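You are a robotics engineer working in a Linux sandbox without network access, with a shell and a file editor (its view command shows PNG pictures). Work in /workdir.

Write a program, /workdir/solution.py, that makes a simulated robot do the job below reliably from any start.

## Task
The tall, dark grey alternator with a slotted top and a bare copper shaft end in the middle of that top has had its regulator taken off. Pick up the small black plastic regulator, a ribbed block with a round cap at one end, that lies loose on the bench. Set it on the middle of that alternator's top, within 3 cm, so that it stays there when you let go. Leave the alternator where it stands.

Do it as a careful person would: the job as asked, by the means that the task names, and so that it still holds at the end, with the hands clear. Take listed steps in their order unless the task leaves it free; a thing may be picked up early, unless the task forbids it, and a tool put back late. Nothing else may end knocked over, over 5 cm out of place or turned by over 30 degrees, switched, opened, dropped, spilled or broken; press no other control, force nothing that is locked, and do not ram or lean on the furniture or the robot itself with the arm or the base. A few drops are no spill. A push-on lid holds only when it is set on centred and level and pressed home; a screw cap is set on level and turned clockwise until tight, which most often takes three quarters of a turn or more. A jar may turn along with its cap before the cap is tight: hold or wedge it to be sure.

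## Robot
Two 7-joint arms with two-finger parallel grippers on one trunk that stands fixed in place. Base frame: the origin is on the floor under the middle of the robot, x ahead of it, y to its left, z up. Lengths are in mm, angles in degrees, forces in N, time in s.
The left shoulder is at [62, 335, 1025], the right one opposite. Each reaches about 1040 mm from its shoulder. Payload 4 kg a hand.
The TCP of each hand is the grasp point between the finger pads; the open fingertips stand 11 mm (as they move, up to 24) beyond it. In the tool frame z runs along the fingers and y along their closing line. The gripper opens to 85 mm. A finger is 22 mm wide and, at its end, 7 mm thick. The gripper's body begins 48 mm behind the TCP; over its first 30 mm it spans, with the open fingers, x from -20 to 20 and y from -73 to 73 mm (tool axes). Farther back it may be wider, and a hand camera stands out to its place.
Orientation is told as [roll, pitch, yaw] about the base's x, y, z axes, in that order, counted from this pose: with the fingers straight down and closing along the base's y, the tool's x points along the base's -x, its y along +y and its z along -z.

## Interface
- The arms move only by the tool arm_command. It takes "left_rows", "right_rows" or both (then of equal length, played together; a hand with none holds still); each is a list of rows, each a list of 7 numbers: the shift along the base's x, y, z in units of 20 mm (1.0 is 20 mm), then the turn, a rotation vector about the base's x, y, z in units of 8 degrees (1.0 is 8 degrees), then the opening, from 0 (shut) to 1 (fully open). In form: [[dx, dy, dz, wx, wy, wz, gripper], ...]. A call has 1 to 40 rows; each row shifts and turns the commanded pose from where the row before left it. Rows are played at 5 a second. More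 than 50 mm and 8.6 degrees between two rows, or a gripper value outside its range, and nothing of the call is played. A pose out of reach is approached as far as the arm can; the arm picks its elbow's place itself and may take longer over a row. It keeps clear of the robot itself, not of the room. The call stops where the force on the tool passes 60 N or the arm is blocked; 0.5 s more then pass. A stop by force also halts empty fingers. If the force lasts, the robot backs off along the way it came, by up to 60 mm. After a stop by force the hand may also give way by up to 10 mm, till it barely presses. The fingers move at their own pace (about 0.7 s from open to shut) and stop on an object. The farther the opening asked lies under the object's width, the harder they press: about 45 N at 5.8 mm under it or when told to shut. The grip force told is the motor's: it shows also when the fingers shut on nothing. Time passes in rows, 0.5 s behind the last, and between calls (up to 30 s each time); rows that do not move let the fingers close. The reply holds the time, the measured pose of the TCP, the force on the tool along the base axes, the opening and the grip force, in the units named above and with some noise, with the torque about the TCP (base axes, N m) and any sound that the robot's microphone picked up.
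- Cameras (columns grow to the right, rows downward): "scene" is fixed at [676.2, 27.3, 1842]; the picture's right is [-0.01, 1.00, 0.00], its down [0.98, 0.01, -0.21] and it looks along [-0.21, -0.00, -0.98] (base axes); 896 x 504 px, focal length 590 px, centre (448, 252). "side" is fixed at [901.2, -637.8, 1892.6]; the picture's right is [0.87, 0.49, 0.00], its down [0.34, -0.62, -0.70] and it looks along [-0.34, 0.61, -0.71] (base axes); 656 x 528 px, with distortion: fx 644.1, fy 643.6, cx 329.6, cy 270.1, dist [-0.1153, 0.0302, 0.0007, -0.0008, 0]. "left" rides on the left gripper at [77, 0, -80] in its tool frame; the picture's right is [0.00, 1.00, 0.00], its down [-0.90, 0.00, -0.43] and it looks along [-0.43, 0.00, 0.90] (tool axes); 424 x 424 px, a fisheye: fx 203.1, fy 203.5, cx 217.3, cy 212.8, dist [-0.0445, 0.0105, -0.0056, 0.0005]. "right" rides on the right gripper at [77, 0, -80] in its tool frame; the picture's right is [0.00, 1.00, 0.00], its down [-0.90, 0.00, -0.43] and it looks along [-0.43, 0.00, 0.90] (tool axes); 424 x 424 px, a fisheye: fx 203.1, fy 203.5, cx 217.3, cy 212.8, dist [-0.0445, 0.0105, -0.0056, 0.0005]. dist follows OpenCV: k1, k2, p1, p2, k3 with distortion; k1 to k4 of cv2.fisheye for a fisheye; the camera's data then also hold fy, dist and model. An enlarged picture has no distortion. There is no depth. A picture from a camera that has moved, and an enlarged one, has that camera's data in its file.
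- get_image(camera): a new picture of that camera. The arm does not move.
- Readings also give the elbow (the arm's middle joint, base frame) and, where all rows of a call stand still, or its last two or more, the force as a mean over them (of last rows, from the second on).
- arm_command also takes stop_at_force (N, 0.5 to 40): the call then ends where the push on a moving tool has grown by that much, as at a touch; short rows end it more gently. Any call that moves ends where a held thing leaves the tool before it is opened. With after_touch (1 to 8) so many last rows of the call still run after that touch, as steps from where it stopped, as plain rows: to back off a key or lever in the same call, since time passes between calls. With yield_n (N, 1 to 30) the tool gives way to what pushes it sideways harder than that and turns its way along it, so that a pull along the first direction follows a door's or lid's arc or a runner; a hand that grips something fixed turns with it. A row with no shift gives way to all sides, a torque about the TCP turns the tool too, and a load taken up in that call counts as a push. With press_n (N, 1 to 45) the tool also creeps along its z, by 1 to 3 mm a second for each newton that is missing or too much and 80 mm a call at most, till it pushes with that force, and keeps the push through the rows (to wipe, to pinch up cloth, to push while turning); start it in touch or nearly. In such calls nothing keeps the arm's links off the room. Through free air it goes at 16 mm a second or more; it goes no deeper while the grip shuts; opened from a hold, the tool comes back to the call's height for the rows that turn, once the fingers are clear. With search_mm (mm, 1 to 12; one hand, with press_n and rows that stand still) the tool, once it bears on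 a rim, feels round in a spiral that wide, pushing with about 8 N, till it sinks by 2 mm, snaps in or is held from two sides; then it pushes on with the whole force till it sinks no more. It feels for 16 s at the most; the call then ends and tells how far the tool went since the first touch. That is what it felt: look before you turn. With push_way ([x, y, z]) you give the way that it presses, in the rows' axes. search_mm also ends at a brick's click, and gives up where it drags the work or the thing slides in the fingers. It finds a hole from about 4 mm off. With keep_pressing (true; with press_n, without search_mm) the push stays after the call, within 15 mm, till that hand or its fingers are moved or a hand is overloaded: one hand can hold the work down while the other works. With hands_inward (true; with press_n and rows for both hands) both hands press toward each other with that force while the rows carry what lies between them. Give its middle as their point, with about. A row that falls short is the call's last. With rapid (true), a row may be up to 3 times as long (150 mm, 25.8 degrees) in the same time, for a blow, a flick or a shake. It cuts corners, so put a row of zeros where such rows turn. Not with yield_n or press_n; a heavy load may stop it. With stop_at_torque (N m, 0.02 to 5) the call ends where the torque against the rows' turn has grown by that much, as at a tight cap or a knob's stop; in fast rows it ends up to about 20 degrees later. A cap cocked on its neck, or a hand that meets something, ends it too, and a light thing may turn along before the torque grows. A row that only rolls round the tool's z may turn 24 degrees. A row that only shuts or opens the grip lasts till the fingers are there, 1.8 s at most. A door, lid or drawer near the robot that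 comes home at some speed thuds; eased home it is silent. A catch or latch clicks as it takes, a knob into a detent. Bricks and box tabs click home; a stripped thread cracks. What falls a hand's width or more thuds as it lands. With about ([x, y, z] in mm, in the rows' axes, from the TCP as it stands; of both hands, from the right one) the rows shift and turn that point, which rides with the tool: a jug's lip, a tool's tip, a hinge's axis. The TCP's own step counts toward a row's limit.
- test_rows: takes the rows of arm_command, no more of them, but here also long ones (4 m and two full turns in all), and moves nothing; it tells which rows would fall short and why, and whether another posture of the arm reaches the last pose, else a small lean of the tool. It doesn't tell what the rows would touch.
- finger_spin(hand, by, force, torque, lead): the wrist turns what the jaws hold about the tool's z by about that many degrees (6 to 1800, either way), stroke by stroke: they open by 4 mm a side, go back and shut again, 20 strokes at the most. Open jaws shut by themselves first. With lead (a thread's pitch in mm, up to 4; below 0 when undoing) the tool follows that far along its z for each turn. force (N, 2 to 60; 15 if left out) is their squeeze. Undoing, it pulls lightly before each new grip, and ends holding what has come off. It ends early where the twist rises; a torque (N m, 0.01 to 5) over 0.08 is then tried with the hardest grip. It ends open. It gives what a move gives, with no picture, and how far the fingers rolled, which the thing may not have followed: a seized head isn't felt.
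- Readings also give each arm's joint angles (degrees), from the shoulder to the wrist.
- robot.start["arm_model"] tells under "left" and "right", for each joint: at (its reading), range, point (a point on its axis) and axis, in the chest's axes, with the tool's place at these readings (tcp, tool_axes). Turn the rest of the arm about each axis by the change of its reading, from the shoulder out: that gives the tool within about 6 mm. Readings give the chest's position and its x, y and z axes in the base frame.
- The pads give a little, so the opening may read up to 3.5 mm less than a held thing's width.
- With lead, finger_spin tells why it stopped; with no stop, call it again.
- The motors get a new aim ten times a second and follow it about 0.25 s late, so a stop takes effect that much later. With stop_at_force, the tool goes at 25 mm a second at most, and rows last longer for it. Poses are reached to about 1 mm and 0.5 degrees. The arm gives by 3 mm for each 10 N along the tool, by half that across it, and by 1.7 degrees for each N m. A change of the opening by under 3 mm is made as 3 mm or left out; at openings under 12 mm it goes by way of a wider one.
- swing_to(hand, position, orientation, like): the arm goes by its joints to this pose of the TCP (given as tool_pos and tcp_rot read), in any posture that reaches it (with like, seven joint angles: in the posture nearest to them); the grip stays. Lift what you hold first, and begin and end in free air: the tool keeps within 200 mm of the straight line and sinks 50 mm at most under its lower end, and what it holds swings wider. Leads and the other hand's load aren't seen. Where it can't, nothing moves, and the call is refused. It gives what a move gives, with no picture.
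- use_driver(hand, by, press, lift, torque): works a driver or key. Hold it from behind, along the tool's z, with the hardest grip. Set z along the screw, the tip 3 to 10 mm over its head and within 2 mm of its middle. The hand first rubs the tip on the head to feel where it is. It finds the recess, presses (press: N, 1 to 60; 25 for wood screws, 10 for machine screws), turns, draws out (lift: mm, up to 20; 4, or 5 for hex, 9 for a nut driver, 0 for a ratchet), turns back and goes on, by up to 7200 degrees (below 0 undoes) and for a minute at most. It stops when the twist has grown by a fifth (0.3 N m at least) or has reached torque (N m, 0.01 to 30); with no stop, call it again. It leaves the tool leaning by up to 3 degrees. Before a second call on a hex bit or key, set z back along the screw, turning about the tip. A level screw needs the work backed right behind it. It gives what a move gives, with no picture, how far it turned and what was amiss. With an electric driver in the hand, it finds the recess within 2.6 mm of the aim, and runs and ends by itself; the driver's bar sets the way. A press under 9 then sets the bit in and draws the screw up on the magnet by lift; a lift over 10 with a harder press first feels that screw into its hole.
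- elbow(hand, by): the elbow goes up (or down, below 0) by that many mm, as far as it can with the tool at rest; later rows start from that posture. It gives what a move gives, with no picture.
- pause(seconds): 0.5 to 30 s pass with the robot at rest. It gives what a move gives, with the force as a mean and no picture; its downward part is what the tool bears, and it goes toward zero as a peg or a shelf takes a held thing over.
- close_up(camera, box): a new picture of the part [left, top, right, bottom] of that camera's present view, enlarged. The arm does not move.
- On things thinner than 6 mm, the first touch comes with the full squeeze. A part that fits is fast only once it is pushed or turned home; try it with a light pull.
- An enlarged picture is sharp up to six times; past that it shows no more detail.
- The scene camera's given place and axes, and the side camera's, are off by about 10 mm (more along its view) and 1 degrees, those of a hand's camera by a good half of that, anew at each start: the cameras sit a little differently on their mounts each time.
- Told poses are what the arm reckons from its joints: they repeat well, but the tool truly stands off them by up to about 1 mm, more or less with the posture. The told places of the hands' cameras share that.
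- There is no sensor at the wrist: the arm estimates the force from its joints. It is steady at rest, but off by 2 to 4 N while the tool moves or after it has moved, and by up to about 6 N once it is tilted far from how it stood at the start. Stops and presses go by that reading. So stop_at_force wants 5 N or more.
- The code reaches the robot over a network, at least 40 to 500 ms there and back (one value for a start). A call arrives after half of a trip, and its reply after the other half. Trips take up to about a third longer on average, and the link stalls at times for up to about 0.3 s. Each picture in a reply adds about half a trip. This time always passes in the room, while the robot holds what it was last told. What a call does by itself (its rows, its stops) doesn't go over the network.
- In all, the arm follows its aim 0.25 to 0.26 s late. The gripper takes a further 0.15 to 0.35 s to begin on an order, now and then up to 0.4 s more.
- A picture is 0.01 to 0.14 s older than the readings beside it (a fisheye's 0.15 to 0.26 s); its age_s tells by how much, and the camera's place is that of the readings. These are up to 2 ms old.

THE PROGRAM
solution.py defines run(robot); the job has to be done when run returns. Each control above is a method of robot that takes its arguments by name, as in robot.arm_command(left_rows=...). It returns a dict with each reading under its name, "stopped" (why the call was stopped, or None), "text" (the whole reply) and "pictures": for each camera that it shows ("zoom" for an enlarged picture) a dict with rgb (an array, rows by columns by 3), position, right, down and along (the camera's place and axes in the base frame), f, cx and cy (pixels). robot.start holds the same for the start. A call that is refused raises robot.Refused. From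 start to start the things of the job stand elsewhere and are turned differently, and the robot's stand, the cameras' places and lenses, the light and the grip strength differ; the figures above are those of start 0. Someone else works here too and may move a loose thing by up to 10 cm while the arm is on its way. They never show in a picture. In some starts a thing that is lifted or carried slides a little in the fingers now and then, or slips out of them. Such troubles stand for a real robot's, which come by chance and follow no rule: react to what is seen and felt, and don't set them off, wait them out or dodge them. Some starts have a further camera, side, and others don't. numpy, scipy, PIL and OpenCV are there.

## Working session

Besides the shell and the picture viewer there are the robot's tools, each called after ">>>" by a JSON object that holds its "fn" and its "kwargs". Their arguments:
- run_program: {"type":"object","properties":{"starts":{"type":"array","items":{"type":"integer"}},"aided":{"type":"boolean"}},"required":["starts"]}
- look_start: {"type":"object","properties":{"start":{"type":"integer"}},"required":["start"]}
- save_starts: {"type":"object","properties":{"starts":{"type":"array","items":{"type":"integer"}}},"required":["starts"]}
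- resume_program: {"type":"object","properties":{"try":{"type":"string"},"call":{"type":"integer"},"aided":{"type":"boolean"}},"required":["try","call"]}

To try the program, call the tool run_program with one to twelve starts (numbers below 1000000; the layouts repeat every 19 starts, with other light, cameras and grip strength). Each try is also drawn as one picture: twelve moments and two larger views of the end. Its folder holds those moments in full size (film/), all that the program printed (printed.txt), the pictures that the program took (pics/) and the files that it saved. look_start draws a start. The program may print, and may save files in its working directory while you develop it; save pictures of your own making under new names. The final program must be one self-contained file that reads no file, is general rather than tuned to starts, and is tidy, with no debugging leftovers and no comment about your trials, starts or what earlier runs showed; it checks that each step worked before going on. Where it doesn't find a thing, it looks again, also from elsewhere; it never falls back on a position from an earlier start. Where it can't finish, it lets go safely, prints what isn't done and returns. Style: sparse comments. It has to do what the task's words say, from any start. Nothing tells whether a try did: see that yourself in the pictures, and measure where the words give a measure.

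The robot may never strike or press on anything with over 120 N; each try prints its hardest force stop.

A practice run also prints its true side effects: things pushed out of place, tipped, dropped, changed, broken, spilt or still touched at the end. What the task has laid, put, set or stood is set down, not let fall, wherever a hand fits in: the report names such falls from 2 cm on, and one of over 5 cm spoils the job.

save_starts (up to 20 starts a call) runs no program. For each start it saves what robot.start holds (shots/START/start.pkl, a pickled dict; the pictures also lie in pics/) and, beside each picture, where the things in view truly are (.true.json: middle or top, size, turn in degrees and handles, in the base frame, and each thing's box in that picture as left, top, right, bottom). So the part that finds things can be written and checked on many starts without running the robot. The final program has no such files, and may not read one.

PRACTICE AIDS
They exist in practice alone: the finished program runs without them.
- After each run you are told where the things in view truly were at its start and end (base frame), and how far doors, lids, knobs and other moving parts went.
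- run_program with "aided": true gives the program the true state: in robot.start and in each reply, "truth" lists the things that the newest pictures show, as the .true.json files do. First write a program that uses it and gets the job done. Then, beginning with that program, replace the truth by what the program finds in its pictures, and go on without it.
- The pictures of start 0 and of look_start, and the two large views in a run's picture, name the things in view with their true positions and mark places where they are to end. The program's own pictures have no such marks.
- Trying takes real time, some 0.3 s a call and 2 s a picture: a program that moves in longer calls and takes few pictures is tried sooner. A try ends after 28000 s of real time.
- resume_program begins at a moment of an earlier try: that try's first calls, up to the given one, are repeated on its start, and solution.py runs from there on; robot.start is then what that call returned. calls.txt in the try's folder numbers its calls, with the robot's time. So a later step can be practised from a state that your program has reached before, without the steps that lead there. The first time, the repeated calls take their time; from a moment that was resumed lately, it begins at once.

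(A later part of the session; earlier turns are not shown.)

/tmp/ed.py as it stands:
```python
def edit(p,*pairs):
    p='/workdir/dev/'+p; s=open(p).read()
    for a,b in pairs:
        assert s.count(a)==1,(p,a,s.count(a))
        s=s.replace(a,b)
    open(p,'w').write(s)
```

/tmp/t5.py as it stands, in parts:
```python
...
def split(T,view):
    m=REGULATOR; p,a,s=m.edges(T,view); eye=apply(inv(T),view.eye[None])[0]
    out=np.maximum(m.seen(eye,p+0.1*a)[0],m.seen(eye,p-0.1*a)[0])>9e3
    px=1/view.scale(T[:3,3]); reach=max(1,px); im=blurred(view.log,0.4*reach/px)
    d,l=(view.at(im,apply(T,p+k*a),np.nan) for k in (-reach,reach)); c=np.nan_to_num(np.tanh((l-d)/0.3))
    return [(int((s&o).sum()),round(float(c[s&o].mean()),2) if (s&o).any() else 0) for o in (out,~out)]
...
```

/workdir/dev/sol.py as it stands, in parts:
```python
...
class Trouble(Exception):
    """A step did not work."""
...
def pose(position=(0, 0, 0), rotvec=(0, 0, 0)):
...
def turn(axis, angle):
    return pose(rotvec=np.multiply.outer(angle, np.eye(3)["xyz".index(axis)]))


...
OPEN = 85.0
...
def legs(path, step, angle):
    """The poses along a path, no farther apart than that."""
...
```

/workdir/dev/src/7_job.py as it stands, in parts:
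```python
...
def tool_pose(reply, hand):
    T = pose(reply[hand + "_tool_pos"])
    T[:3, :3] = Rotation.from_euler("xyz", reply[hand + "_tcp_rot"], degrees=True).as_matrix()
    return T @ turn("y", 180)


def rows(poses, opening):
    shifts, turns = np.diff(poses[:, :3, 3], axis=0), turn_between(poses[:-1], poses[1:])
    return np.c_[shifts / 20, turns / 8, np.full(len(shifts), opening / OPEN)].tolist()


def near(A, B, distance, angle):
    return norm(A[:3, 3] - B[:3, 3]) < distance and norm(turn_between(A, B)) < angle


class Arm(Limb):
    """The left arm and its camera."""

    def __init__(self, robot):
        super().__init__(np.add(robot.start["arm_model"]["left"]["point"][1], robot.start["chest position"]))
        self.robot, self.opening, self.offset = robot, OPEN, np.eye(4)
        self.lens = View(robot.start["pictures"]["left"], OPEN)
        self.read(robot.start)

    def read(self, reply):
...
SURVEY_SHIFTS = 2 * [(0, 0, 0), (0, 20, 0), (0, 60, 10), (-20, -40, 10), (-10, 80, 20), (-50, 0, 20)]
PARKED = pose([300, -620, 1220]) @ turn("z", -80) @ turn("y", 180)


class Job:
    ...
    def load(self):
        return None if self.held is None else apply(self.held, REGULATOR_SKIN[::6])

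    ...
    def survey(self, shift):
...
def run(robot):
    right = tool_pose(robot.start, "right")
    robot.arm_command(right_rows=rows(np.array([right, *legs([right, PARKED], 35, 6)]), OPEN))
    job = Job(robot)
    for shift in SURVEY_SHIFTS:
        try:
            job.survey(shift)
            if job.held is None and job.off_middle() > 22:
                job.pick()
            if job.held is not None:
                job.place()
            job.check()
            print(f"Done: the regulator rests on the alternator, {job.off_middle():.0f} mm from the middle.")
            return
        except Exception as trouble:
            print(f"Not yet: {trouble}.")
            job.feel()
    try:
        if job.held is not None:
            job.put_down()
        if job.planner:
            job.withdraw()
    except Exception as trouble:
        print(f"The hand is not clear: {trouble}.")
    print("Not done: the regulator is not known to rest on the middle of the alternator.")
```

```bash
cd /workdir/dev; python3 - <<'E'
import pickle
for s in range(85,91):
    d=pickle.load(open(f'/workdir/runs/038_start{s}/data.pkl','rb')); r=d['calls'][0][2]
    print(r['right_tool_pos'],r['right_tcp_rot'],r['right_joint angles'],r['stopped'],'reach' in r['text'])
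    print({n for n,k,r in d['calls'] if 'right_tool_pos' in r},{n for n,k,r in d['calls'] if 'right_tool_pos' not in r})
E
PYTHONPATH=/tmp python3 - <<'E'
from ed import edit
edit('src/7_job.py',
('''class Arm(Limb):
''','''def park_right_arm(robot):
    parked = pose([300, -620, 1220]) @ turn("z", -80) @ turn("y", 180)
    tool = tool_pose(robot.pause(seconds=0.5), "right")
    if not near(tool, parked, 20, 10):
        reply = robot.arm_command(right_rows=rows(np.array([tool, *legs([tool, parked], 35, 6)]), OPEN))
        if tool_pose(reply, "right")[1, 3] > -330:
            raise Trouble("the right arm is in the way")


class Arm(Limb):
'''),
('''PARKED = pose([300, -620, 1220]) @ turn("z", -80) @ turn("y", 180)
''',''),
('''    right = tool_pose(robot.start, "right")
    robot.arm_command(right_rows=rows(np.array([right, *legs([right, PARKED], 35, 6)]), OPEN))
''',''),
('''            job.survey(shift)
''','''            park_right_arm(robot)
            job.survey(shift)
'''))
E
cd ..; sh dev/mk.sh clean
```

```text
[299.5, -620.8, 1219.6] [0.1, 0.1, -80.0] [-22.3, 11.1, 38.9, 63.9, -7.5, 107.3, 158.5] None False
{'arm_command'} {'close_up', 'test_rows', 'get_image'}
[300.3, -620.0, 1220.8] [-0.2, -0.2, -79.7] [-17.0, 11.7, 46.0, 64.0, -8.6, 107.5, 160.1] None False
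{'arm_command'} {'close_up', 'test_rows', 'get_image'}
[300.3, -619.0, 1220.3] [-0.2, 0.1, -80.0] [-20.5, 11.4, 41.0, 63.7, -7.6, 107.6, 158.6] None False
{'arm_command', 'elbow'} {'close_up', 'test_rows', 'get_image'}
[300.9, -619.6, 1219.8] [-0.3, -0.1, -79.8] [-17.0, 11.8, 45.8, 64.0, -8.5, 107.5, 159.9] None False
{'arm_command'} {'close_up', 'test_rows', 'get_image'}
[299.7, -620.7, 1220.2] [0.2, 0.2, -80.1] [-17.6, 11.9, 46.1, 63.9, -9.2, 107.7, 160.2] None False
{'arm_command'} {'close_up', 'test_rows', 'get_image'}
[300.7, -619.3, 1219.5] [0.0, 0.0, -80.1] [-16.6, 11.7, 46.5, 64.3, -8.9, 107.4, 159.8] None False
{'arm_command'} {'close_up', 'test_rows', 'get_image'}
```

>>> {"fn": "run_program", "kwargs": {"starts": [91,92,93,94,95,96]}}

```text
start 91: the program ran to its end; ended at 220 s after 79 calls; force stops 0; side effects: none; picture: runs/039_start91/film.png
truly, at the start (base frame, mm): spare regulator middle [663.0, 164.0, 894.0], turned -94.0 degrees; dirty alternator middle [625.0, -8.0, 956.0], turned -78.0 degrees; black test probe middle [569.0, 39.0, 885.0], turned -26.0 degrees; red test probe middle [534.0, 101.0, 885.0], turned -22.0 degrees; hand impact driver middle [609.0, -264.0, 895.0], turned -75.0 degrees; red test lead middle [502.0, 135.0, 831.0]; cross bit middle [563.0, 360.0, 890.0], turned -103.0 degrees; wrench socket middle [737.0, 213.0, 1070.0], turned to 0.0 degrees (shut 0.0, open 360.0); red screwdriver middle [615.0, -341.0, 893.0], turned -74.0 degrees; cross bit middle [563.0, 374.0, 890.0], turned -105.0 degrees; red tool tin middle [571.0, 362.0, 892.0], turned -19.0 degrees; black test lead middle [502.0, 104.0, 806.0]
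truly, at the end (base frame, mm): spare regulator middle [628.0, -7.0, 1037.0], turned -83.0 degrees; dirty alternator middle [625.0, -8.0, 956.0], turned -78.0 degrees; cordless impact wrench middle [770.0, 93.0, 1013.0], turned 105.0 degrees; wrench socket middle [737.0, 213.0, 1070.0], turned to 0.0 degrees (shut 0.0, open 360.0); black test probe middle [569.0, 39.0, 885.0], turned -26.0 degrees; red test probe middle [534.0, 101.0, 885.0], turned -22.0 degrees; wrench battery middle [774.0, 76.0, 901.0], turned 105.0 degrees; multimeter dial middle [653.0, 262.0, 915.0], turned to 0.0 degrees (shut -100.0, open 100.0); vented cover middle [739.0, -55.0, 891.0], turned -82.0 degrees; small nut middle [754.0, 10.0, 882.0], turned -90.0 degrees; yellow hold button middle [678.0, 284.0, 912.0], slid to -0.0 (shut 0.0, open 2.0); digital multimeter middle [662.0, 263.0, 901.0], turned -86.0 degrees; claw rotor middle [901.0, 7.0, 944.0], turned -120.0 degrees; red test lead middle [502.0, 135.0, 831.0]; red spray button middle [727.0, 434.0, 1079.0], slid to -0.0 (shut 0.0, open 2.0); front housing middle [878.0, 35.0, 900.0], turned -90.0 degrees
truly, parts that move: wrench socket turns from 0 (shut) to 360 (open) degrees: 0 at the start, 0 to 0 on the way, 0 at the end; wrench trigger slides from 0 (shut) to 7 (open) mm: -0 at the start, -0 to -0 on the way, -0 at the end; multimeter dial turns from -100 (shut) to 100 (open) degrees: 0 at the start, 0 to 0 on the way, 0 at the end; yellow hold button slides from 0 (shut) to 2 (open) mm: -0 at the start, -0 to -0 on the way, -0 at the end; red spray button slides from 0 (shut) to 2 (open) mm: -0 at the start, -0 to -0 on the way, -0 at the end; red tin lid turns from 0 (shut) to 180 (open) degrees: 180 at the start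, 180 to 180 on the way, 180 at the end; battery release button slides from 0 (shut) to 2 (open) mm: -0 at the start, -0 to -0 on the way, -0 at the end; wrench direction switch slides from -3 (shut) to 3 (open) mm: -3 at the start, -3 to -3 on the way, -3 at the end
Done: the regulator rests on the alternator, 3 mm from the middle.

start 92: the program ran to its end; ended at 459 s after 144 calls; force stops 0; side effects: none; picture: runs/039_start92/film.png
truly, at the start (base frame, mm): spare regulator middle [709.0, 107.0, 894.0], turned -74.0 degrees; dirty alternator middle [675.0, -58.0, 956.0], turned -78.0 degrees; red test probe middle [584.0, 51.0, 885.0], turned -22.0 degrees; black test probe middle [619.0, -11.0, 885.0], turned -26.0 degrees; red test lead middle [551.0, 85.0, 831.0]; black test lead middle [551.0, 54.0, 806.0]; cross bit middle [613.0, 324.0, 890.0], turned -105.0 degrees; red tool tin middle [621.0, 313.0, 892.0], turned -19.0 degrees; multimeter dial middle [703.0, 212.0, 915.0], turned to 0.0 degrees (shut -100.0, open 100.0)
truly, at the end (base frame, mm): spare regulator middle [680.0, -57.0, 1037.0], turned -81.0 degrees; dirty alternator middle [675.0, -58.0, 956.0], turned -78.0 degrees; cordless impact wrench middle [819.0, 43.0, 1013.0], turned 105.0 degrees; wrench socket middle [787.0, 163.0, 1070.0], turned to 0.0 degrees (shut 0.0, open 360.0); black test probe middle [619.0, -11.0, 885.0], turned -26.0 degrees; red test probe middle [584.0, 51.0, 885.0], turned -22.0 degrees; vented cover middle [789.0, -105.0, 891.0], turned -82.0 degrees; battery release button middle [811.0, 74.0, 914.0], slid to -0.0 (shut 0.0, open 2.0); wrench battery middle [824.0, 27.0, 901.0], turned 105.0 degrees; small nut middle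 [804.0, -40.0, 882.0], turned -90.0 degrees; multimeter dial middle [703.0, 212.0, 915.0], turned to 0.0 degrees (shut -100.0, open 100.0); red test lead middle [551.0, 85.0, 831.0]; digital multimeter middle [712.0, 213.0, 901.0], turned -86.0 degrees; yellow hold button middle [728.0, 234.0, 912.0], slid to -0.0 (shut 0.0, open 2.0); claw rotor middle [951.0, -43.0, 944.0], turned -120.0 degrees; black test lead middle [551.0, 54.0, 806.0]
truly, parts that move: multimeter dial turns from -100 (shut) to 100 (open) degrees: 0 at the start, 0 to 0 on the way, 0 at the end; wrench trigger slides from 0 (shut) to 7 (open) mm: -0 at the start, -0 to -0 on the way, -0 at the end; wrench socket turns from 0 (shut) to 360 (open) degrees: 0 at the start, 0 to 0 on the way, 0 at the end; battery release button slides from 0 (shut) to 2 (open) mm: -0 at the start, -0 to -0 on the way, -0 at the end; yellow hold button slides from 0 (shut) to 2 (open) mm: -0 at the start, -0 to -0 on the way, -0 at the end; red spray button slides from 0 (shut) to 2 (open) mm: -0 at the start, -0 to -0 on the way, -0 at the end; red tin lid turns from 0 (shut) to 180 (open) degrees: 180 at the start, 180 to 180 on the way, 180 at the end
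Not yet: the regulator slipped from the fingers.
Done: the regulator rests on the alternator, 5 mm from the middle.

start 93: the program ran to its end; ended at 221 s after 82 calls; force stops 0; side effects: none; picture: runs/039_start93/film.png
truly, at the start (base frame, mm): spare regulator middle [708.0, 111.0, 894.0], turned -105.0 degrees; dirty alternator middle [675.0, -58.0, 956.0], turned -78.0 degrees; black test probe middle [619.0, -11.0, 885.0], turned -26.0 degrees; red test probe middle [584.0, 51.0, 885.0], turned -22.0 degrees
truly, at the end (base frame, mm): spare regulator middle [679.0, -58.0, 1037.0], turned -85.0 degrees; dirty alternator middle [675.0, -58.0, 956.0], turned -78.0 degrees; cordless impact wrench middle [819.0, 43.0, 1013.0], turned 105.0 degrees; wrench socket middle [787.0, 163.0, 1070.0], turned to 0.0 degrees (shut 0.0, open 360.0); black test probe middle [619.0, -11.0, 885.0], turned -26.0 degrees; red test probe middle [584.0, 51.0, 885.0], turned -22.0 degrees; vented cover middle [789.0, -105.0, 891.0], turned -82.0 degrees; wrench battery middle [824.0, 26.0, 901.0], turned 105.0 degrees; small nut middle [804.0, -40.0, 882.0], turned -90.0 degrees; multimeter dial middle [703.0, 212.0, 915.0], turned to 0.0 degrees (shut -100.0, open 100.0); red test lead middle [551.0, 85.0, 831.0]; digital multimeter middle [712.0, 213.0, 901.0], turned -86.0 degrees; claw rotor middle [951.0, -43.0, 944.0], turned -120.0 degrees; black test lead middle [551.0, 54.0, 806.0]; plain cover middle [892.0, -166.0, 898.0], turned -89.0 degrees; hand impact driver middle [659.0, -314.0, 895.0], turned -75.0 degrees
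truly, parts that move: red tin lid turns from 0 (shut) to 180 (open) degrees: 180 at the start, 180 to 180 on the way, 180 at the end; red spray button slides from 0 (shut) to 2 (open) mm: -0 at the start, -0 to -0 on the way, -0 at the end; wrench socket turns from 0 (shut) to 360 (open) degrees: 0 at the start, 0 to 0 on the way, 0 at the end; multimeter dial turns from -100 (shut) to 100 (open) degrees: 0 at the start, 0 to 0 on the way, 0 at the end; wrench trigger slides from 0 (shut) to 7 (open) mm: -0 at the start, -0 to -0 on the way, -0 at the end; battery release button slides from 0 (shut) to 2 (open) mm: -0 at the start, -0 to -0 on the way, -0 at the end
Done: the regulator rests on the alternator, 5 mm from the middle.

start 94: the program ran to its end; ended at 832 s after 294 calls; force stops 0; side effects: none; picture: runs/039_start94/film.png
truly, at the start (base frame, mm): spare regulator middle [766.0, 129.0, 894.0], turned 89.0 degrees; dirty alternator middle [625.0, -58.0, 956.0], turned -78.0 degrees; red test probe middle [534.0, 51.0, 885.0], turned -22.0 degrees; black test probe middle [569.0, -11.0, 885.0], turned -26.0 degrees; red test lead middle [501.0, 85.0, 831.0]; wrench socket middle [737.0, 163.0, 1070.0], turned to 0.0 degrees (shut 0.0, open 360.0); cross bit middle [563.0, 310.0, 890.0], turned -103.0 degrees; red tool tin middle [571.0, 313.0, 892.0], turned -19.0 degrees; cross bit middle [563.0, 324.0, 890.0], turned -105.0 degrees; multimeter dial middle [653.0, 212.0, 915.0], turned to 0.0 degrees (shut -100.0, open 100.0); black test lead middle [501.0, 54.0, 806.0]; flat bit middle [602.0, 296.0, 890.0], turned -113.0 degrees; hand impact driver middle [609.0, -314.0, 895.0], turned -75.0 degrees; flat bit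 middle [601.0, 307.0, 890.0], turned -117.0 degrees; digital multimeter middle [662.0, 213.0, 901.0], turned -86.0 degrees; red tin lid middle [591.0, 369.0, 892.0], turned to 180.0 degrees (shut 0.0, open 180.0)
truly, at the end (base frame, mm): spare regulator middle [629.0, -59.0, 1037.0], turned -124.0 degrees; dirty alternator middle [625.0, -58.0, 956.0], turned -78.0 degrees; cordless impact wrench middle [769.0, 43.0, 1013.0], turned 105.0 degrees; wrench socket middle [737.0, 163.0, 1070.0], turned to 0.0 degrees (shut 0.0, open 360.0); black test probe middle [569.0, -11.0, 885.0], turned -26.0 degrees; vented cover middle [739.0, -105.0, 891.0], turned -82.0 degrees; battery release button middle [761.0, 74.0, 914.0], slid to -0.0 (shut 0.0, open 2.0); red test probe middle [534.0, 51.0, 885.0], turned -22.0 degrees; wrench battery middle [774.0, 27.0, 901.0], turned 105.0 degrees; small nut middle [754.0, -40.0, 882.0], turned -90.0 degrees; claw rotor middle [901.0, -43.0, 944.0], turned -120.0 degrees; multimeter dial middle [653.0, 212.0, 915.0], turned to 0.0 degrees (shut -100.0, open 100.0); plain cover middle [843.0, -166.0, 898.0], turned -89.0 degrees; front housing middle [878.0, -15.0, 900.0], turned -90.0 degrees; digital multimeter middle [662.0, 213.0, 901.0], turned -86.0 degrees; big LED bulb middle [979.0, 72.0, 996.0], turned -90.0 degrees
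truly, parts that move: wrench socket turns from 0 (shut) to 360 (open) degrees: 0 at the start, 0 to 0 on the way, 0 at the end; multimeter dial turns from -100 (shut) to 100 (open) degrees: 0 at the start, 0 to 0 on the way, 0 at the end; red tin lid turns from 0 (shut) to 180 (open) degrees: 180 at the start, 180 to 180 on the way, 180 at the end; battery release button slides from 0 (shut) to 2 (open) mm: -0 at the start, -0 to -0 on the way, -0 at the end; red spray button slides from 0 (shut) to 2 (open) mm: -0 at the start, -0 to -0 on the way, -0 at the end; yellow hold button slides from 0 (shut) to 2 (open) mm: -0 at the start, -0 to -0 on the way, -0 at the end; wrench direction switch slides from -3 (shut) to 3 (open) mm: -3 at the start, -3 to -3 on the way, -3 at the end; wrench trigger slides from 0 (shut) to 7 (open) mm: -0 at the start, -0 to -0 on the way, -0 at the end
Not yet: the regulator slipped from the fingers.
Not yet: the hand was stopped on its way.
Not yet: the hand fell short.
Not yet: the hand was stopped on its way.
Not yet: the hand was stopped on its way.
Done: the regulator rests on the alternator, 4 mm from the middle.

start 95: the program ran to its end; ended at 240 s after 80 calls; force stops 0; side effects: none; picture: runs/039_start95/film.png
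truly, at the start (base frame, mm): spare regulator middle [724.0, 144.0, 894.0], turned 9.0 degrees; dirty alternator middle [675.0, -8.0, 956.0], turned -78.0 degrees; red test probe middle [584.0, 101.0, 885.0], turned -22.0 degrees; black test probe middle [619.0, 39.0, 885.0], turned -26.0 degrees; red test lead middle [552.0, 135.0, 831.0]; black test lead middle [552.0, 104.0, 806.0]; hand impact driver middle [659.0, -264.0, 895.0], turned -75.0 degrees; cross bit middle [613.0, 360.0, 890.0], turned -103.0 degrees
truly, at the end (base frame, mm): spare regulator middle [676.0, -7.0, 1037.0], turned 62.0 degrees; dirty alternator middle [675.0, -8.0, 956.0], turned -78.0 degrees; cordless impact wrench middle [820.0, 93.0, 1013.0], turned 105.0 degrees; wrench socket middle [787.0, 213.0, 1070.0], turned to 0.0 degrees (shut 0.0, open 360.0); black test probe middle [619.0, 39.0, 885.0], turned -26.0 degrees; red test probe middle [584.0, 101.0, 885.0], turned -22.0 degrees; vented cover middle [789.0, -55.0, 891.0], turned -82.0 degrees; small nut middle [804.0, 10.0, 882.0], turned -90.0 degrees; battery release button middle [811.0, 124.0, 914.0], slid to -0.0 (shut 0.0, open 2.0); wrench battery middle [824.0, 76.0, 901.0], turned 105.0 degrees; hand impact driver middle [659.0, -264.0, 895.0], turned -75.0 degrees; rear housing middle [835.0, -228.0, 917.0], turned 98.0 degrees; plain cover middle [893.0, -116.0, 898.0], turned -89.0 degrees; claw rotor middle [951.0, 7.0, 944.0], turned -120.0 degrees; multimeter dial middle [703.0, 262.0, 915.0], turned to 0.0 degrees (shut -100.0, open 100.0); red test lead middle [552.0, 135.0, 831.0]
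truly, parts that move: wrench trigger slides from 0 (shut) to 7 (open) mm: -0 at the start, -0 to -0 on the way, -0 at the end; wrench socket turns from 0 (shut) to 360 (open) degrees: 0 at the start, 0 to 0 on the way, 0 at the end; battery release button slides from 0 (shut) to 2 (open) mm: -0 at the start, -0 to -0 on the way, -0 at the end; multimeter dial turns from -100 (shut) to 100 (open) degrees: 0 at the start, 0 to 0 on the way, 0 at the end; yellow hold button slides from 0 (shut) to 2 (open) mm: -0 at the start, -0 to -0 on the way, -0 at the end; red spray button slides from 0 (shut) to 2 (open) mm: -0 at the start, -0 to -0 on the way, -0 at the end; red tin lid turns from 0 (shut) to 180 (open) degrees: 180 at the start, 180 to 180 on the way, 180 at the end
Done: the regulator rests on the alternator, 1 mm from the middle.

start 96: the program ran to its end; ended at 401 s after 144 calls; force stops 0; side effects: none; picture: runs/039_start96/film.png
truly, at the start (base frame, mm): spare regulator middle [702.0, 91.0, 894.0], turned -85.0 degrees; dirty alternator middle [675.0, -58.0, 956.0], turned -78.0 degrees; red test probe middle [584.0, 51.0, 885.0], turned -22.0 degrees; black test probe middle [619.0, -11.0, 885.0], turned -26.0 degrees; red test lead middle [551.0, 85.0, 831.0]; cross bit middle [613.0, 310.0, 890.0], turned -103.0 degrees; cross bit middle [613.0, 324.0, 890.0], turned -105.0 degrees; red tool tin middle [621.0, 313.0, 892.0], turned -19.0 degrees; flat bit middle [652.0, 296.0, 890.0], turned -113.0 degrees; black test lead middle [551.0, 54.0, 806.0]
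truly, at the end (base frame, mm): spare regulator middle [679.0, -58.0, 1037.0], turned -81.0 degrees; dirty alternator middle [675.0, -58.0, 956.0], turned -78.0 degrees; cordless impact wrench middle [819.0, 43.0, 1013.0], turned 105.0 degrees; wrench socket middle [787.0, 163.0, 1070.0], turned to 0.0 degrees (shut 0.0, open 360.0); black test probe middle [619.0, -11.0, 885.0], turned -26.0 degrees; red test probe middle [584.0, 51.0, 885.0], turned -22.0 degrees; vented cover middle [789.0, -105.0, 891.0], turned -82.0 degrees; wrench battery middle [824.0, 27.0, 901.0], turned 105.0 degrees; small nut middle [804.0, -40.0, 882.0], turned -90.0 degrees; multimeter dial middle [703.0, 212.0, 915.0], turned to 0.0 degrees (shut -100.0, open 100.0); red test lead middle [551.0, 85.0, 831.0]; digital multimeter middle [712.0, 213.0, 901.0], turned -86.0 degrees; claw rotor middle [951.0, -43.0, 944.0], turned -120.0 degrees; black test lead middle [551.0, 54.0, 806.0]; plain cover middle [893.0, -166.0, 898.0], turned -89.0 degrees; hand impact driver middle [659.0, -314.0, 895.0], turned -75.0 degrees
truly, parts that move: wrench socket turns from 0 (shut) to 360 (open) degrees: 0 at the start, 0 to 0 on the way, 0 at the end; multimeter dial turns from -100 (shut) to 100 (open) degrees: 0 at the start, 0 to 0 on the way, 0 at the end; red spray button slides from 0 (shut) to 2 (open) mm: -0 at the start, -0 to -0 on the way, -0 at the end; wrench trigger slides from 0 (shut) to 7 (open) mm: -0 at the start, -0 to -0 on the way, -0 at the end; red tin lid turns from 0 (shut) to 180 (open) degrees: 180 at the start, 180 to 180 on the way, 180 at the end; battery release button slides from 0 (shut) to 2 (open) mm: -0 at the start, -0 to -0 on the way, -0 at the end
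Not yet: the hand was stopped on its way.
Done: the regulator rests on the alternator, 4 mm from the middle.
```

```bash
cd /workdir; ls runs/039_start94 runs/039_start94/pics | tr '\n' ' ' | cut -c1-1800; echo; awk '{printf "%s:%s%s ", $1, $2, substr($4,1,3)} END{print ""}' runs/039_start94/calls.txt; head -3 runs/039_start94/calls.txt
```

```text
runs/039_start94: calls.txt film film.png pics printed.txt solution.py  runs/039_start94/pics: 000_left.json 000_left.png 000_right.json 000_right.png 000_scene.json 000_scene.png 000_side.json 000_side.png 006_left.json 006_left.png 009_left.json 009_left.png 013_left.json 013_left.png 016_left.json 016_left.png 020_left.json 020_left.png 023_left.json 023_left.png 027_left.json 027_left.png 031_left.json 031_left.png 034_left.json 034_left.png 037_left.json 037_left.png 041_left.json 041_left.png 044_left.json 044_left.png 052_zoom.json 052_zoom.png 057_zoom.json 057_zoom.png 075_zoom.json 075_zoom.png 079_zoom.json 079_zoom.png 094_left.json 094_left.png 098_left.json 098_left.png 101_left.json 101_left.png 104_left.json 104_left.png 107_left.json 107_left.png 111_left.json 111_left.png 114_left.json 114_left.png 117_left.json 117_left.png 120_left.json 120_left.png 124_left.json 124_left.png 127_left.json 127_left.png 130_left.json 130_left.png 137_zoom.json 137_zoom.png 142_zoom.json 142_zoom.png 155_zoom.json 155_zoom.png 159_zoom.json 159_zoom.png 173_left.json 173_left.png 176_left.json 176_left.png 179_left.json 179_left.png 182_left.json 182_left.png 185_left.json 185_left.png 188_left.json 188_left.png 191_left.json 191_left.png 195_left.json 195_left.png 198_left.json 198_left.png 201_left.json 201_left.png 204_left.json 204_left.png 207_left.json 207_left.png 215_zoom.json 215_zoom.png 218_zoom.json 218_zoom.png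 226_zoom.json 226_zoom.png 230_zoom.json 230_zoom.png 256_left.json 256_left.png 259_left.json 259_left.png 262_left.json 262_left.png 265_left.json 265_left.png 268_left.json 268_left.png 272_left.json 272_left.png 275_left.json 275_left.png 278_left.json 278_left.png 281_left.json 281_left.png 284_left.json 284_left.png 287_left.json 287_left.png 

1:1.1pau 2:4.8arm 3:7.2arm 4:8.1arm 5:8.2get 6:10.3arm 7:12.0arm 8:12.0get 9:13.4arm 10:14.4arm 11:14.4get 12:16.1arm 13:17.1arm 14:17.2get 15:19.7arm 16:20.6arm 17:20.7get 18:22.9arm 19:23.9arm 20:23.9get 21:26.8arm 22:27.8arm 23:27.8get 24:30.6arm 25:32.4arm 26:32.4get 27:33.7arm 28:34.6arm 29:34.7get 30:36.2arm 31:37.1arm 32:37.2get 33:39.2arm 34:40.2arm 35:40.2get 36:42.5arm 37:43.5arm 38:43.5get 39:77.1arm 40:80.7arm 41:84.3arm 42:86.3arm 43:87.3arm 44:87.3clo 45:92.8arm 46:95.7arm 47:96.7arm 48:96.7clo 49:121.5tes 50:124.1arm 51:127.7arm 52:131.3arm 53:134.8arm 54:138.4arm 55:142.0arm 56:145.5arm 57:147.2elb 58:151.5arm 59:154.8arm 60:155.8arm 61:155.8clo 62:164.1arm 63:165.2arm 64:165.3clo 65:173.2arm 66:175.8arm 67:177.4arm 68:178.4pau 69:185.6arm 70:190.6arm 71:194.4arm 72:198.0arm 73:201.6arm 74:205.2arm 75:206.1arm 76:206.2get 77:207.5arm 78:208.4arm 79:208.5get 80:209.7arm 81:210.7arm 82:210.8get 83:213.0arm 84:214.0arm 85:214.0get 86:217.0arm 87:218.0arm 88:218.0get 89:219.6arm 90:220.6arm 91:220.6get 92:223.7arm 93:224.6arm 94:224.7get 95:226.7arm 96:227.7arm 97:227.7get 98:229.7arm 99:230.7arm 100:230.8get 101:232.2arm 102:233.2arm 103:233.2get 104:235.3arm 105:236.2arm 106:236.3get 107:239.3arm 108:240.2arm 109:240.3get 110:274.1arm 111:277.8arm 112:281.4arm 113:283.3arm 114:284.3arm 115:284.3clo 116:289.5arm 117:290.2arm 118:291.2arm 119:291.3clo 120:321.4tes 121:323.7arm 122:327.3arm 123:330.9arm 124:334.5arm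 125:338.1arm 126:341.6arm 127:347.7arm 128:350.8arm 129:351.8arm 130:351.8clo 131:361.0arm 132:362.0arm 133:362.0clo 134:371.0arm 135:375.1arm 136:385.4arm 137:386.9arm 138:388.0pau 139:395.6arm 140:398.5arm 141:402.0arm 142:405.6arm 143:409.3arm 144:410.3arm 145:410.3get 146:411.6arm 147:412.6arm 148:412.6get 149:414.0arm 150:414.9arm 151:415.2get 152:416.8arm 153:417.8arm 154:417.9get 155:420.1arm 156:421.1arm 157:421.1get 158:423.3arm 159:424.3arm 160:424.4get 161:427.2arm 162:428.2arm 163:428.2get 164:430.4arm 165:431.4arm 166:431.4get 167:433.7arm 168:434.6arm 169:434.7get 170:436.2arm 171:437.1arm 172:437.2get 173:439.2arm 174:440.2arm 175:440.3get 176:442.5arm 177:443.5arm 178:443.6get 179:477.1arm 180:480.7arm 181:484.3arm 182:487.8arm 183:489.6arm 184:490.6arm 185:490.6clo 186:495.6arm 187:496.5arm 188:496.6clo 189:523.5tes 190:525.6arm 191:532.0arm 192:539.2arm 193:540.4arm 194:541.3arm 195:541.4clo 196:551.4arm 197:552.3arm 198:552.4clo 199:560.6arm 200:566.2arm 201:572.7arm 202:577.0arm 203:580.6arm 204:581.4arm 205:585.0arm 206:587.0arm 207:589.2arm 208:591.6arm 209:592.5arm 210:593.6pau 211:599.4arm 212:600.4pau 213:605.5arm 214:606.5pau 215:612.6arm 216:614.2elb 217:617.8arm 218:624.0arm 219:628.4arm 220:630.2arm 221:631.1arm 222:631.2get 223:633.2arm 224:634.9arm 225:635.0get 226:636.4arm 227:637.3arm 228:637.4get 229:638.9arm 230:639.8arm 231:639.9get 232:642.4arm 233:643.4arm 234:643.4get 235:645.0arm 236:646.0arm 237:646.1get 238:649.1arm 239:650.1arm 240:650.1get 241:652.2arm 242:653.2arm 243:653.3get 244:654.5arm 245:655.5arm 246:655.5get 247:657.0arm 248:658.0arm 249:658.0get 250:660.1arm 251:661.0arm 252:661.1get 253:663.6arm 254:664.5arm 255:664.6get 256:698.2arm 257:701.8arm 258:705.4arm 259:708.9arm 260:710.7arm 261:711.6arm 262:711.7clo 263:716.6arm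 264:717.6arm 265:717.6clo 266:745.7tes 267:747.9arm 268:755.7arm 269:760.5arm 270:761.4arm 271:761.5clo 272:773.0arm 273:773.9arm 274:774.0clo 275:781.7arm 276:783.1arm 277:792.4arm 278:798.7arm 279:799.7arm 280:799.7clo 281:806.6arm 282:806.6clo 283:808.7arm 284:812.4arm 285:814.2arm 286:815.2arm 287:815.3clo 288:817.6arm 289:820.4arm 290:821.3arm 291:821.4clo 292:831.2arm 293:832.1arm 294:832.2clo 
1 1.1 s pause
2 4.8 s arm_command
3 7.2 s arm_command
```

View /workdir/runs/039_start94/film.png

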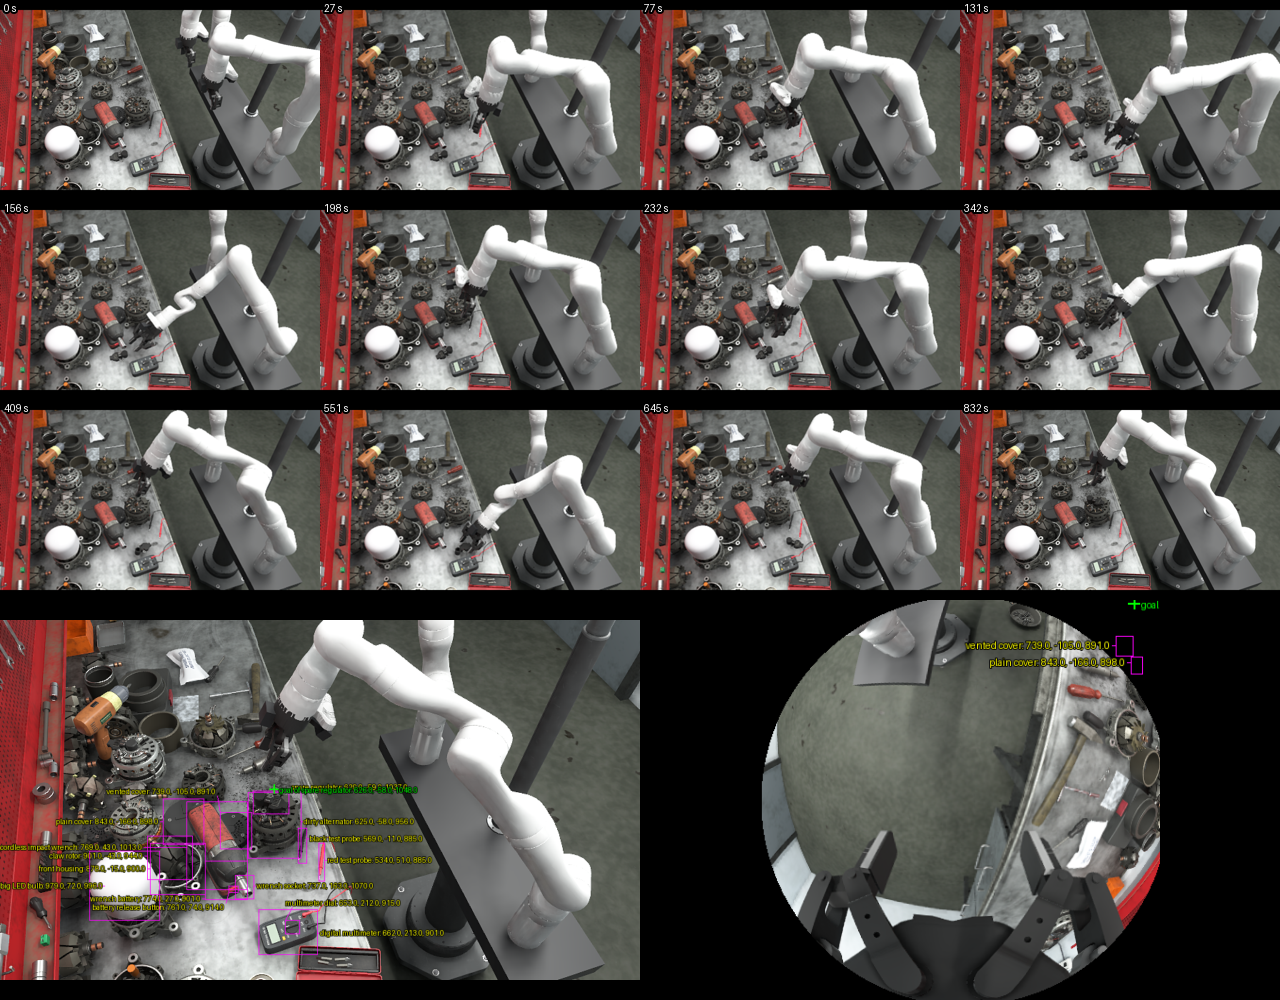

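```bash
cd /workdir; cat > solution.py <<'E'
def run(robot):
    print("\n".join(l for l in robot.start["text"].split("\n") if not l.startswith(("right", "chest"))))
    r = robot.get_image(camera="scene")
    print([(t["centre"], t["tilt"]) for t in r.get("truth", []) if t["name"] == "spare regulator"])
E
```

```text
(no output)
```

>>> {"fn": "resume_program", "kwargs": {"try": "039_start94", "call": 208, "aided": true}}

```text
start 94: the program ran to its end; ended at 592 s after 1 calls; force stops 0; side effects: regulator spare was dropped, not set down; spare regulator was let fall 13 cm into its place; picture: runs/040_start94/film.png
truly, at the start (base frame, mm): spare regulator middle [766.0, 129.0, 894.0], turned 89.0 degrees; dirty alternator middle [625.0, -58.0, 956.0], turned -78.0 degrees; red test probe middle [534.0, 51.0, 885.0], turned -22.0 degrees; black test probe middle [569.0, -11.0, 885.0], turned -26.0 degrees; red test lead middle [501.0, 85.0, 831.0]; wrench socket middle [737.0, 163.0, 1070.0], turned to 0.0 degrees (shut 0.0, open 360.0); cross bit middle [563.0, 310.0, 890.0], turned -103.0 degrees; red tool tin middle [571.0, 313.0, 892.0], turned -19.0 degrees; cross bit middle [563.0, 324.0, 890.0], turned -105.0 degrees; multimeter dial middle [653.0, 212.0, 915.0], turned to 0.0 degrees (shut -100.0, open 100.0); black test lead middle [501.0, 54.0, 806.0]; flat bit middle [602.0, 296.0, 890.0], turned -113.0 degrees; hand impact driver middle [609.0, -314.0, 895.0], turned -75.0 degrees; flat bit middle [601.0, 307.0, 890.0], turned -117.0 degrees; digital multimeter middle [662.0, 213.0, 901.0], turned -86.0 degrees; red tin lid middle [591.0, 369.0, 892.0], turned to 180.0 degrees (shut 0.0, open 180.0)
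truly, at the end (base frame, mm): spare regulator middle [584.0, 113.0, 894.0], turned -127.0 degrees; dirty alternator middle [625.0, -58.0, 956.0], turned -78.0 degrees; red test probe middle [534.0, 51.0, 885.0], turned -22.0 degrees; red test lead middle [501.0, 85.0, 831.0]; multimeter dial middle [653.0, 212.0, 915.0], turned to 0.0 degrees (shut -100.0, open 100.0); black test probe middle [569.0, -11.0, 885.0], turned -26.0 degrees; digital multimeter middle [662.0, 213.0, 901.0], turned -86.0 degrees; black test lead middle [502.0, 54.0, 806.0]; flat bit middle [602.0, 296.0, 890.0], turned -113.0 degrees; cross bit middle [563.0, 310.0, 890.0], turned -103.0 degrees; red tool tin middle [571.0, 313.0, 892.0], turned -19.0 degrees; flat bit middle [601.0, 307.0, 890.0], turned -117.0 degrees; cross bit middle [563.0, 324.0, 890.0], turned -105.0 degrees; battery release button middle [761.0, 74.0, 914.0], slid to -0.0 (shut 0.0, open 2.0); wrench socket middle [737.0, 163.0, 1070.0], turned to 0.0 degrees (shut 0.0, open 360.0); red tin lid middle [591.0, 369.0, 892.0], turned to 180.0 degrees (shut 0.0, open 180.0)
truly, parts that move: wrench socket turns from 0 (shut) to 360 (open) degrees: 0 at the start, 0 to 0 on the way, 0 at the end; multimeter dial turns from -100 (shut) to 100 (open) degrees: 0 at the start, 0 to 0 on the way, 0 at the end; red tin lid turns from 0 (shut) to 180 (open) degrees: 180 at the start, 180 to 180 on the way, 180 at the end; battery release button slides from 0 (shut) to 2 (open) mm: -0 at the start, -0 to -0 on the way, -0 at the end; red spray button slides from 0 (shut) to 2 (open) mm: -0 at the start, -0 to -0 on the way, -0 at the end
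clock: 591.6
left_tool_pos: [543.1, 125.9, 937.7]
left_tcp_rot: [58.2, 68.6, -128.9]
left_ft_force: [0.9, -3.4, 1.7]
left_moment: [0.0, 0.12, 0.35]
left_grip_width: 56.0
left_grasp_force: 0.0
left_joint angles: [35.9, 49.0, -6.1, 144.9, 148.7, 93.0, 158.4]
left_elbow: [320.1, 148.1, 1301.1]
left hand out of reach, approached as far as the arm can: row 3 (row 3: joint 4 at its end (1 is at the shoulder); short by 16.0 mm and 0.0 degrees)
left joints allow a turn about the tool's z of: [20.0, -360.0]
[([584.0, 113.0, 894.0], 0)]
```

>>> {"fn": "resume_program", "kwargs": {"try": "039_start94", "call": 211, "aided": true}}

```text
start 94: the program ran to its end; ended at 599 s after 1 calls; force stops 0; side effects: regulator spare was dropped, not set down; spare regulator was let fall 13 cm into its place; picture: runs/041_start94/film.png
truly, at the start (base frame, mm): spare regulator middle [766.0, 129.0, 894.0], turned 89.0 degrees; dirty alternator middle [625.0, -58.0, 956.0], turned -78.0 degrees; red test probe middle [534.0, 51.0, 885.0], turned -22.0 degrees; black test probe middle [569.0, -11.0, 885.0], turned -26.0 degrees; red test lead middle [501.0, 85.0, 831.0]; wrench socket middle [737.0, 163.0, 1070.0], turned to 0.0 degrees (shut 0.0, open 360.0); cross bit middle [563.0, 310.0, 890.0], turned -103.0 degrees; red tool tin middle [571.0, 313.0, 892.0], turned -19.0 degrees; cross bit middle [563.0, 324.0, 890.0], turned -105.0 degrees; multimeter dial middle [653.0, 212.0, 915.0], turned to 0.0 degrees (shut -100.0, open 100.0); black test lead middle [501.0, 54.0, 806.0]; flat bit middle [602.0, 296.0, 890.0], turned -113.0 degrees; hand impact driver middle [609.0, -314.0, 895.0], turned -75.0 degrees; flat bit middle [601.0, 307.0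, 890.0], turned -117.0 degrees; digital multimeter middle [662.0, 213.0, 901.0], turned -86.0 degrees; red tin lid middle [591.0, 369.0, 892.0], turned to 180.0 degrees (shut 0.0, open 180.0)
truly, at the end (base frame, mm): spare regulator middle [584.0, 113.0, 894.0], turned -127.0 degrees; dirty alternator middle [625.0, -58.0, 956.0], turned -78.0 degrees; red test probe middle [534.0, 51.0, 885.0], turned -22.0 degrees; red test lead middle [501.0, 85.0, 831.0]; multimeter dial middle [653.0, 212.0, 915.0], turned to 0.0 degrees (shut -100.0, open 100.0); black test probe middle [569.0, -11.0, 885.0], turned -26.0 degrees; black test lead middle [502.0, 54.0, 806.0]; digital multimeter middle [662.0, 213.0, 901.0], turned -86.0 degrees; yellow hold button middle [678.0, 234.0, 912.0], slid to -0.0 (shut 0.0, open 2.0); flat bit middle [602.0, 296.0, 890.0], turned -113.0 degrees; cross bit middle [563.0, 310.0, 890.0], turned -103.0 degrees; red tool tin middle [571.0, 313.0, 892.0], turned -19.0 degrees; flat bit middle [601.0, 307.0, 890.0], turned -117.0 degrees; cross bit middle [563.0, 324.0, 890.0], turned -105.0 degrees; battery release button middle [761.0, 74.0, 914.0], slid to -0.0 (shut 0.0, open 2.0); wrench socket middle [737.0, 163.0, 1070.0], turned to 0.0 degrees (shut 0.0, open 360.0)
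truly, parts that move: wrench socket turns from 0 (shut) to 360 (open) degrees: 0 at the start, 0 to 0 on the way, 0 at the end; multimeter dial turns from -100 (shut) to 100 (open) degrees: 0 at the start, 0 to 0 on the way, 0 at the end; red tin lid turns from 0 (shut) to 180 (open) degrees: 180 at the start, 180 to 180 on the way, 180 at the end; yellow hold button slides from 0 (shut) to 2 (open) mm: -0 at the start, -0 to -0 on the way, -0 at the end; battery release button slides from 0 (shut) to 2 (open) mm: -0 at the start, -0 to -0 on the way, -0 at the end
clock: 599.4
left_tool_pos: [534.5, 122.6, 943.3]
left_tcp_rot: [57.9, 68.7, -128.9]
left_ft_force: [1.6, -3.3, 1.4]
left_moment: [0.0, -0.05, 0.26]
left_grip_width: 56.0
left_grasp_force: 0.0
left_joint angles: [19.3, 53.8, -32.1, 145.0, 146.1, 104.3, 175.4]
left_elbow: [381.1, 224.1, 1276.1]
left hand out of reach, approached as far as the arm can: row 2 (row 2: joint 4, 7 at its end (1 is at the shoulder); short by 11.0 mm and 0.0 degrees)
left joints allow a turn about the tool's z of: [0.0, -360.0]
[([584.0, 113.0, 894.0], 0)]
```

```bash
cd /workdir; python3 - <<'E'
import cv2,numpy as np
ims=[]
for n in ('057','075','079','137','155','159','215','230'):
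    im=cv2.resize(cv2.imread(f'runs/039_start94/pics/{n}_zoom.png'),(380,380)); cv2.putText(im,n,(5,20),0,0.7,(0,255,255),2); ims.append(im)
cv2.imwrite('/tmp/a.png',np.vstack([np.hstack(ims[:4]),np.hstack(ims[4:])]))
E
```

```text
(no output)
```

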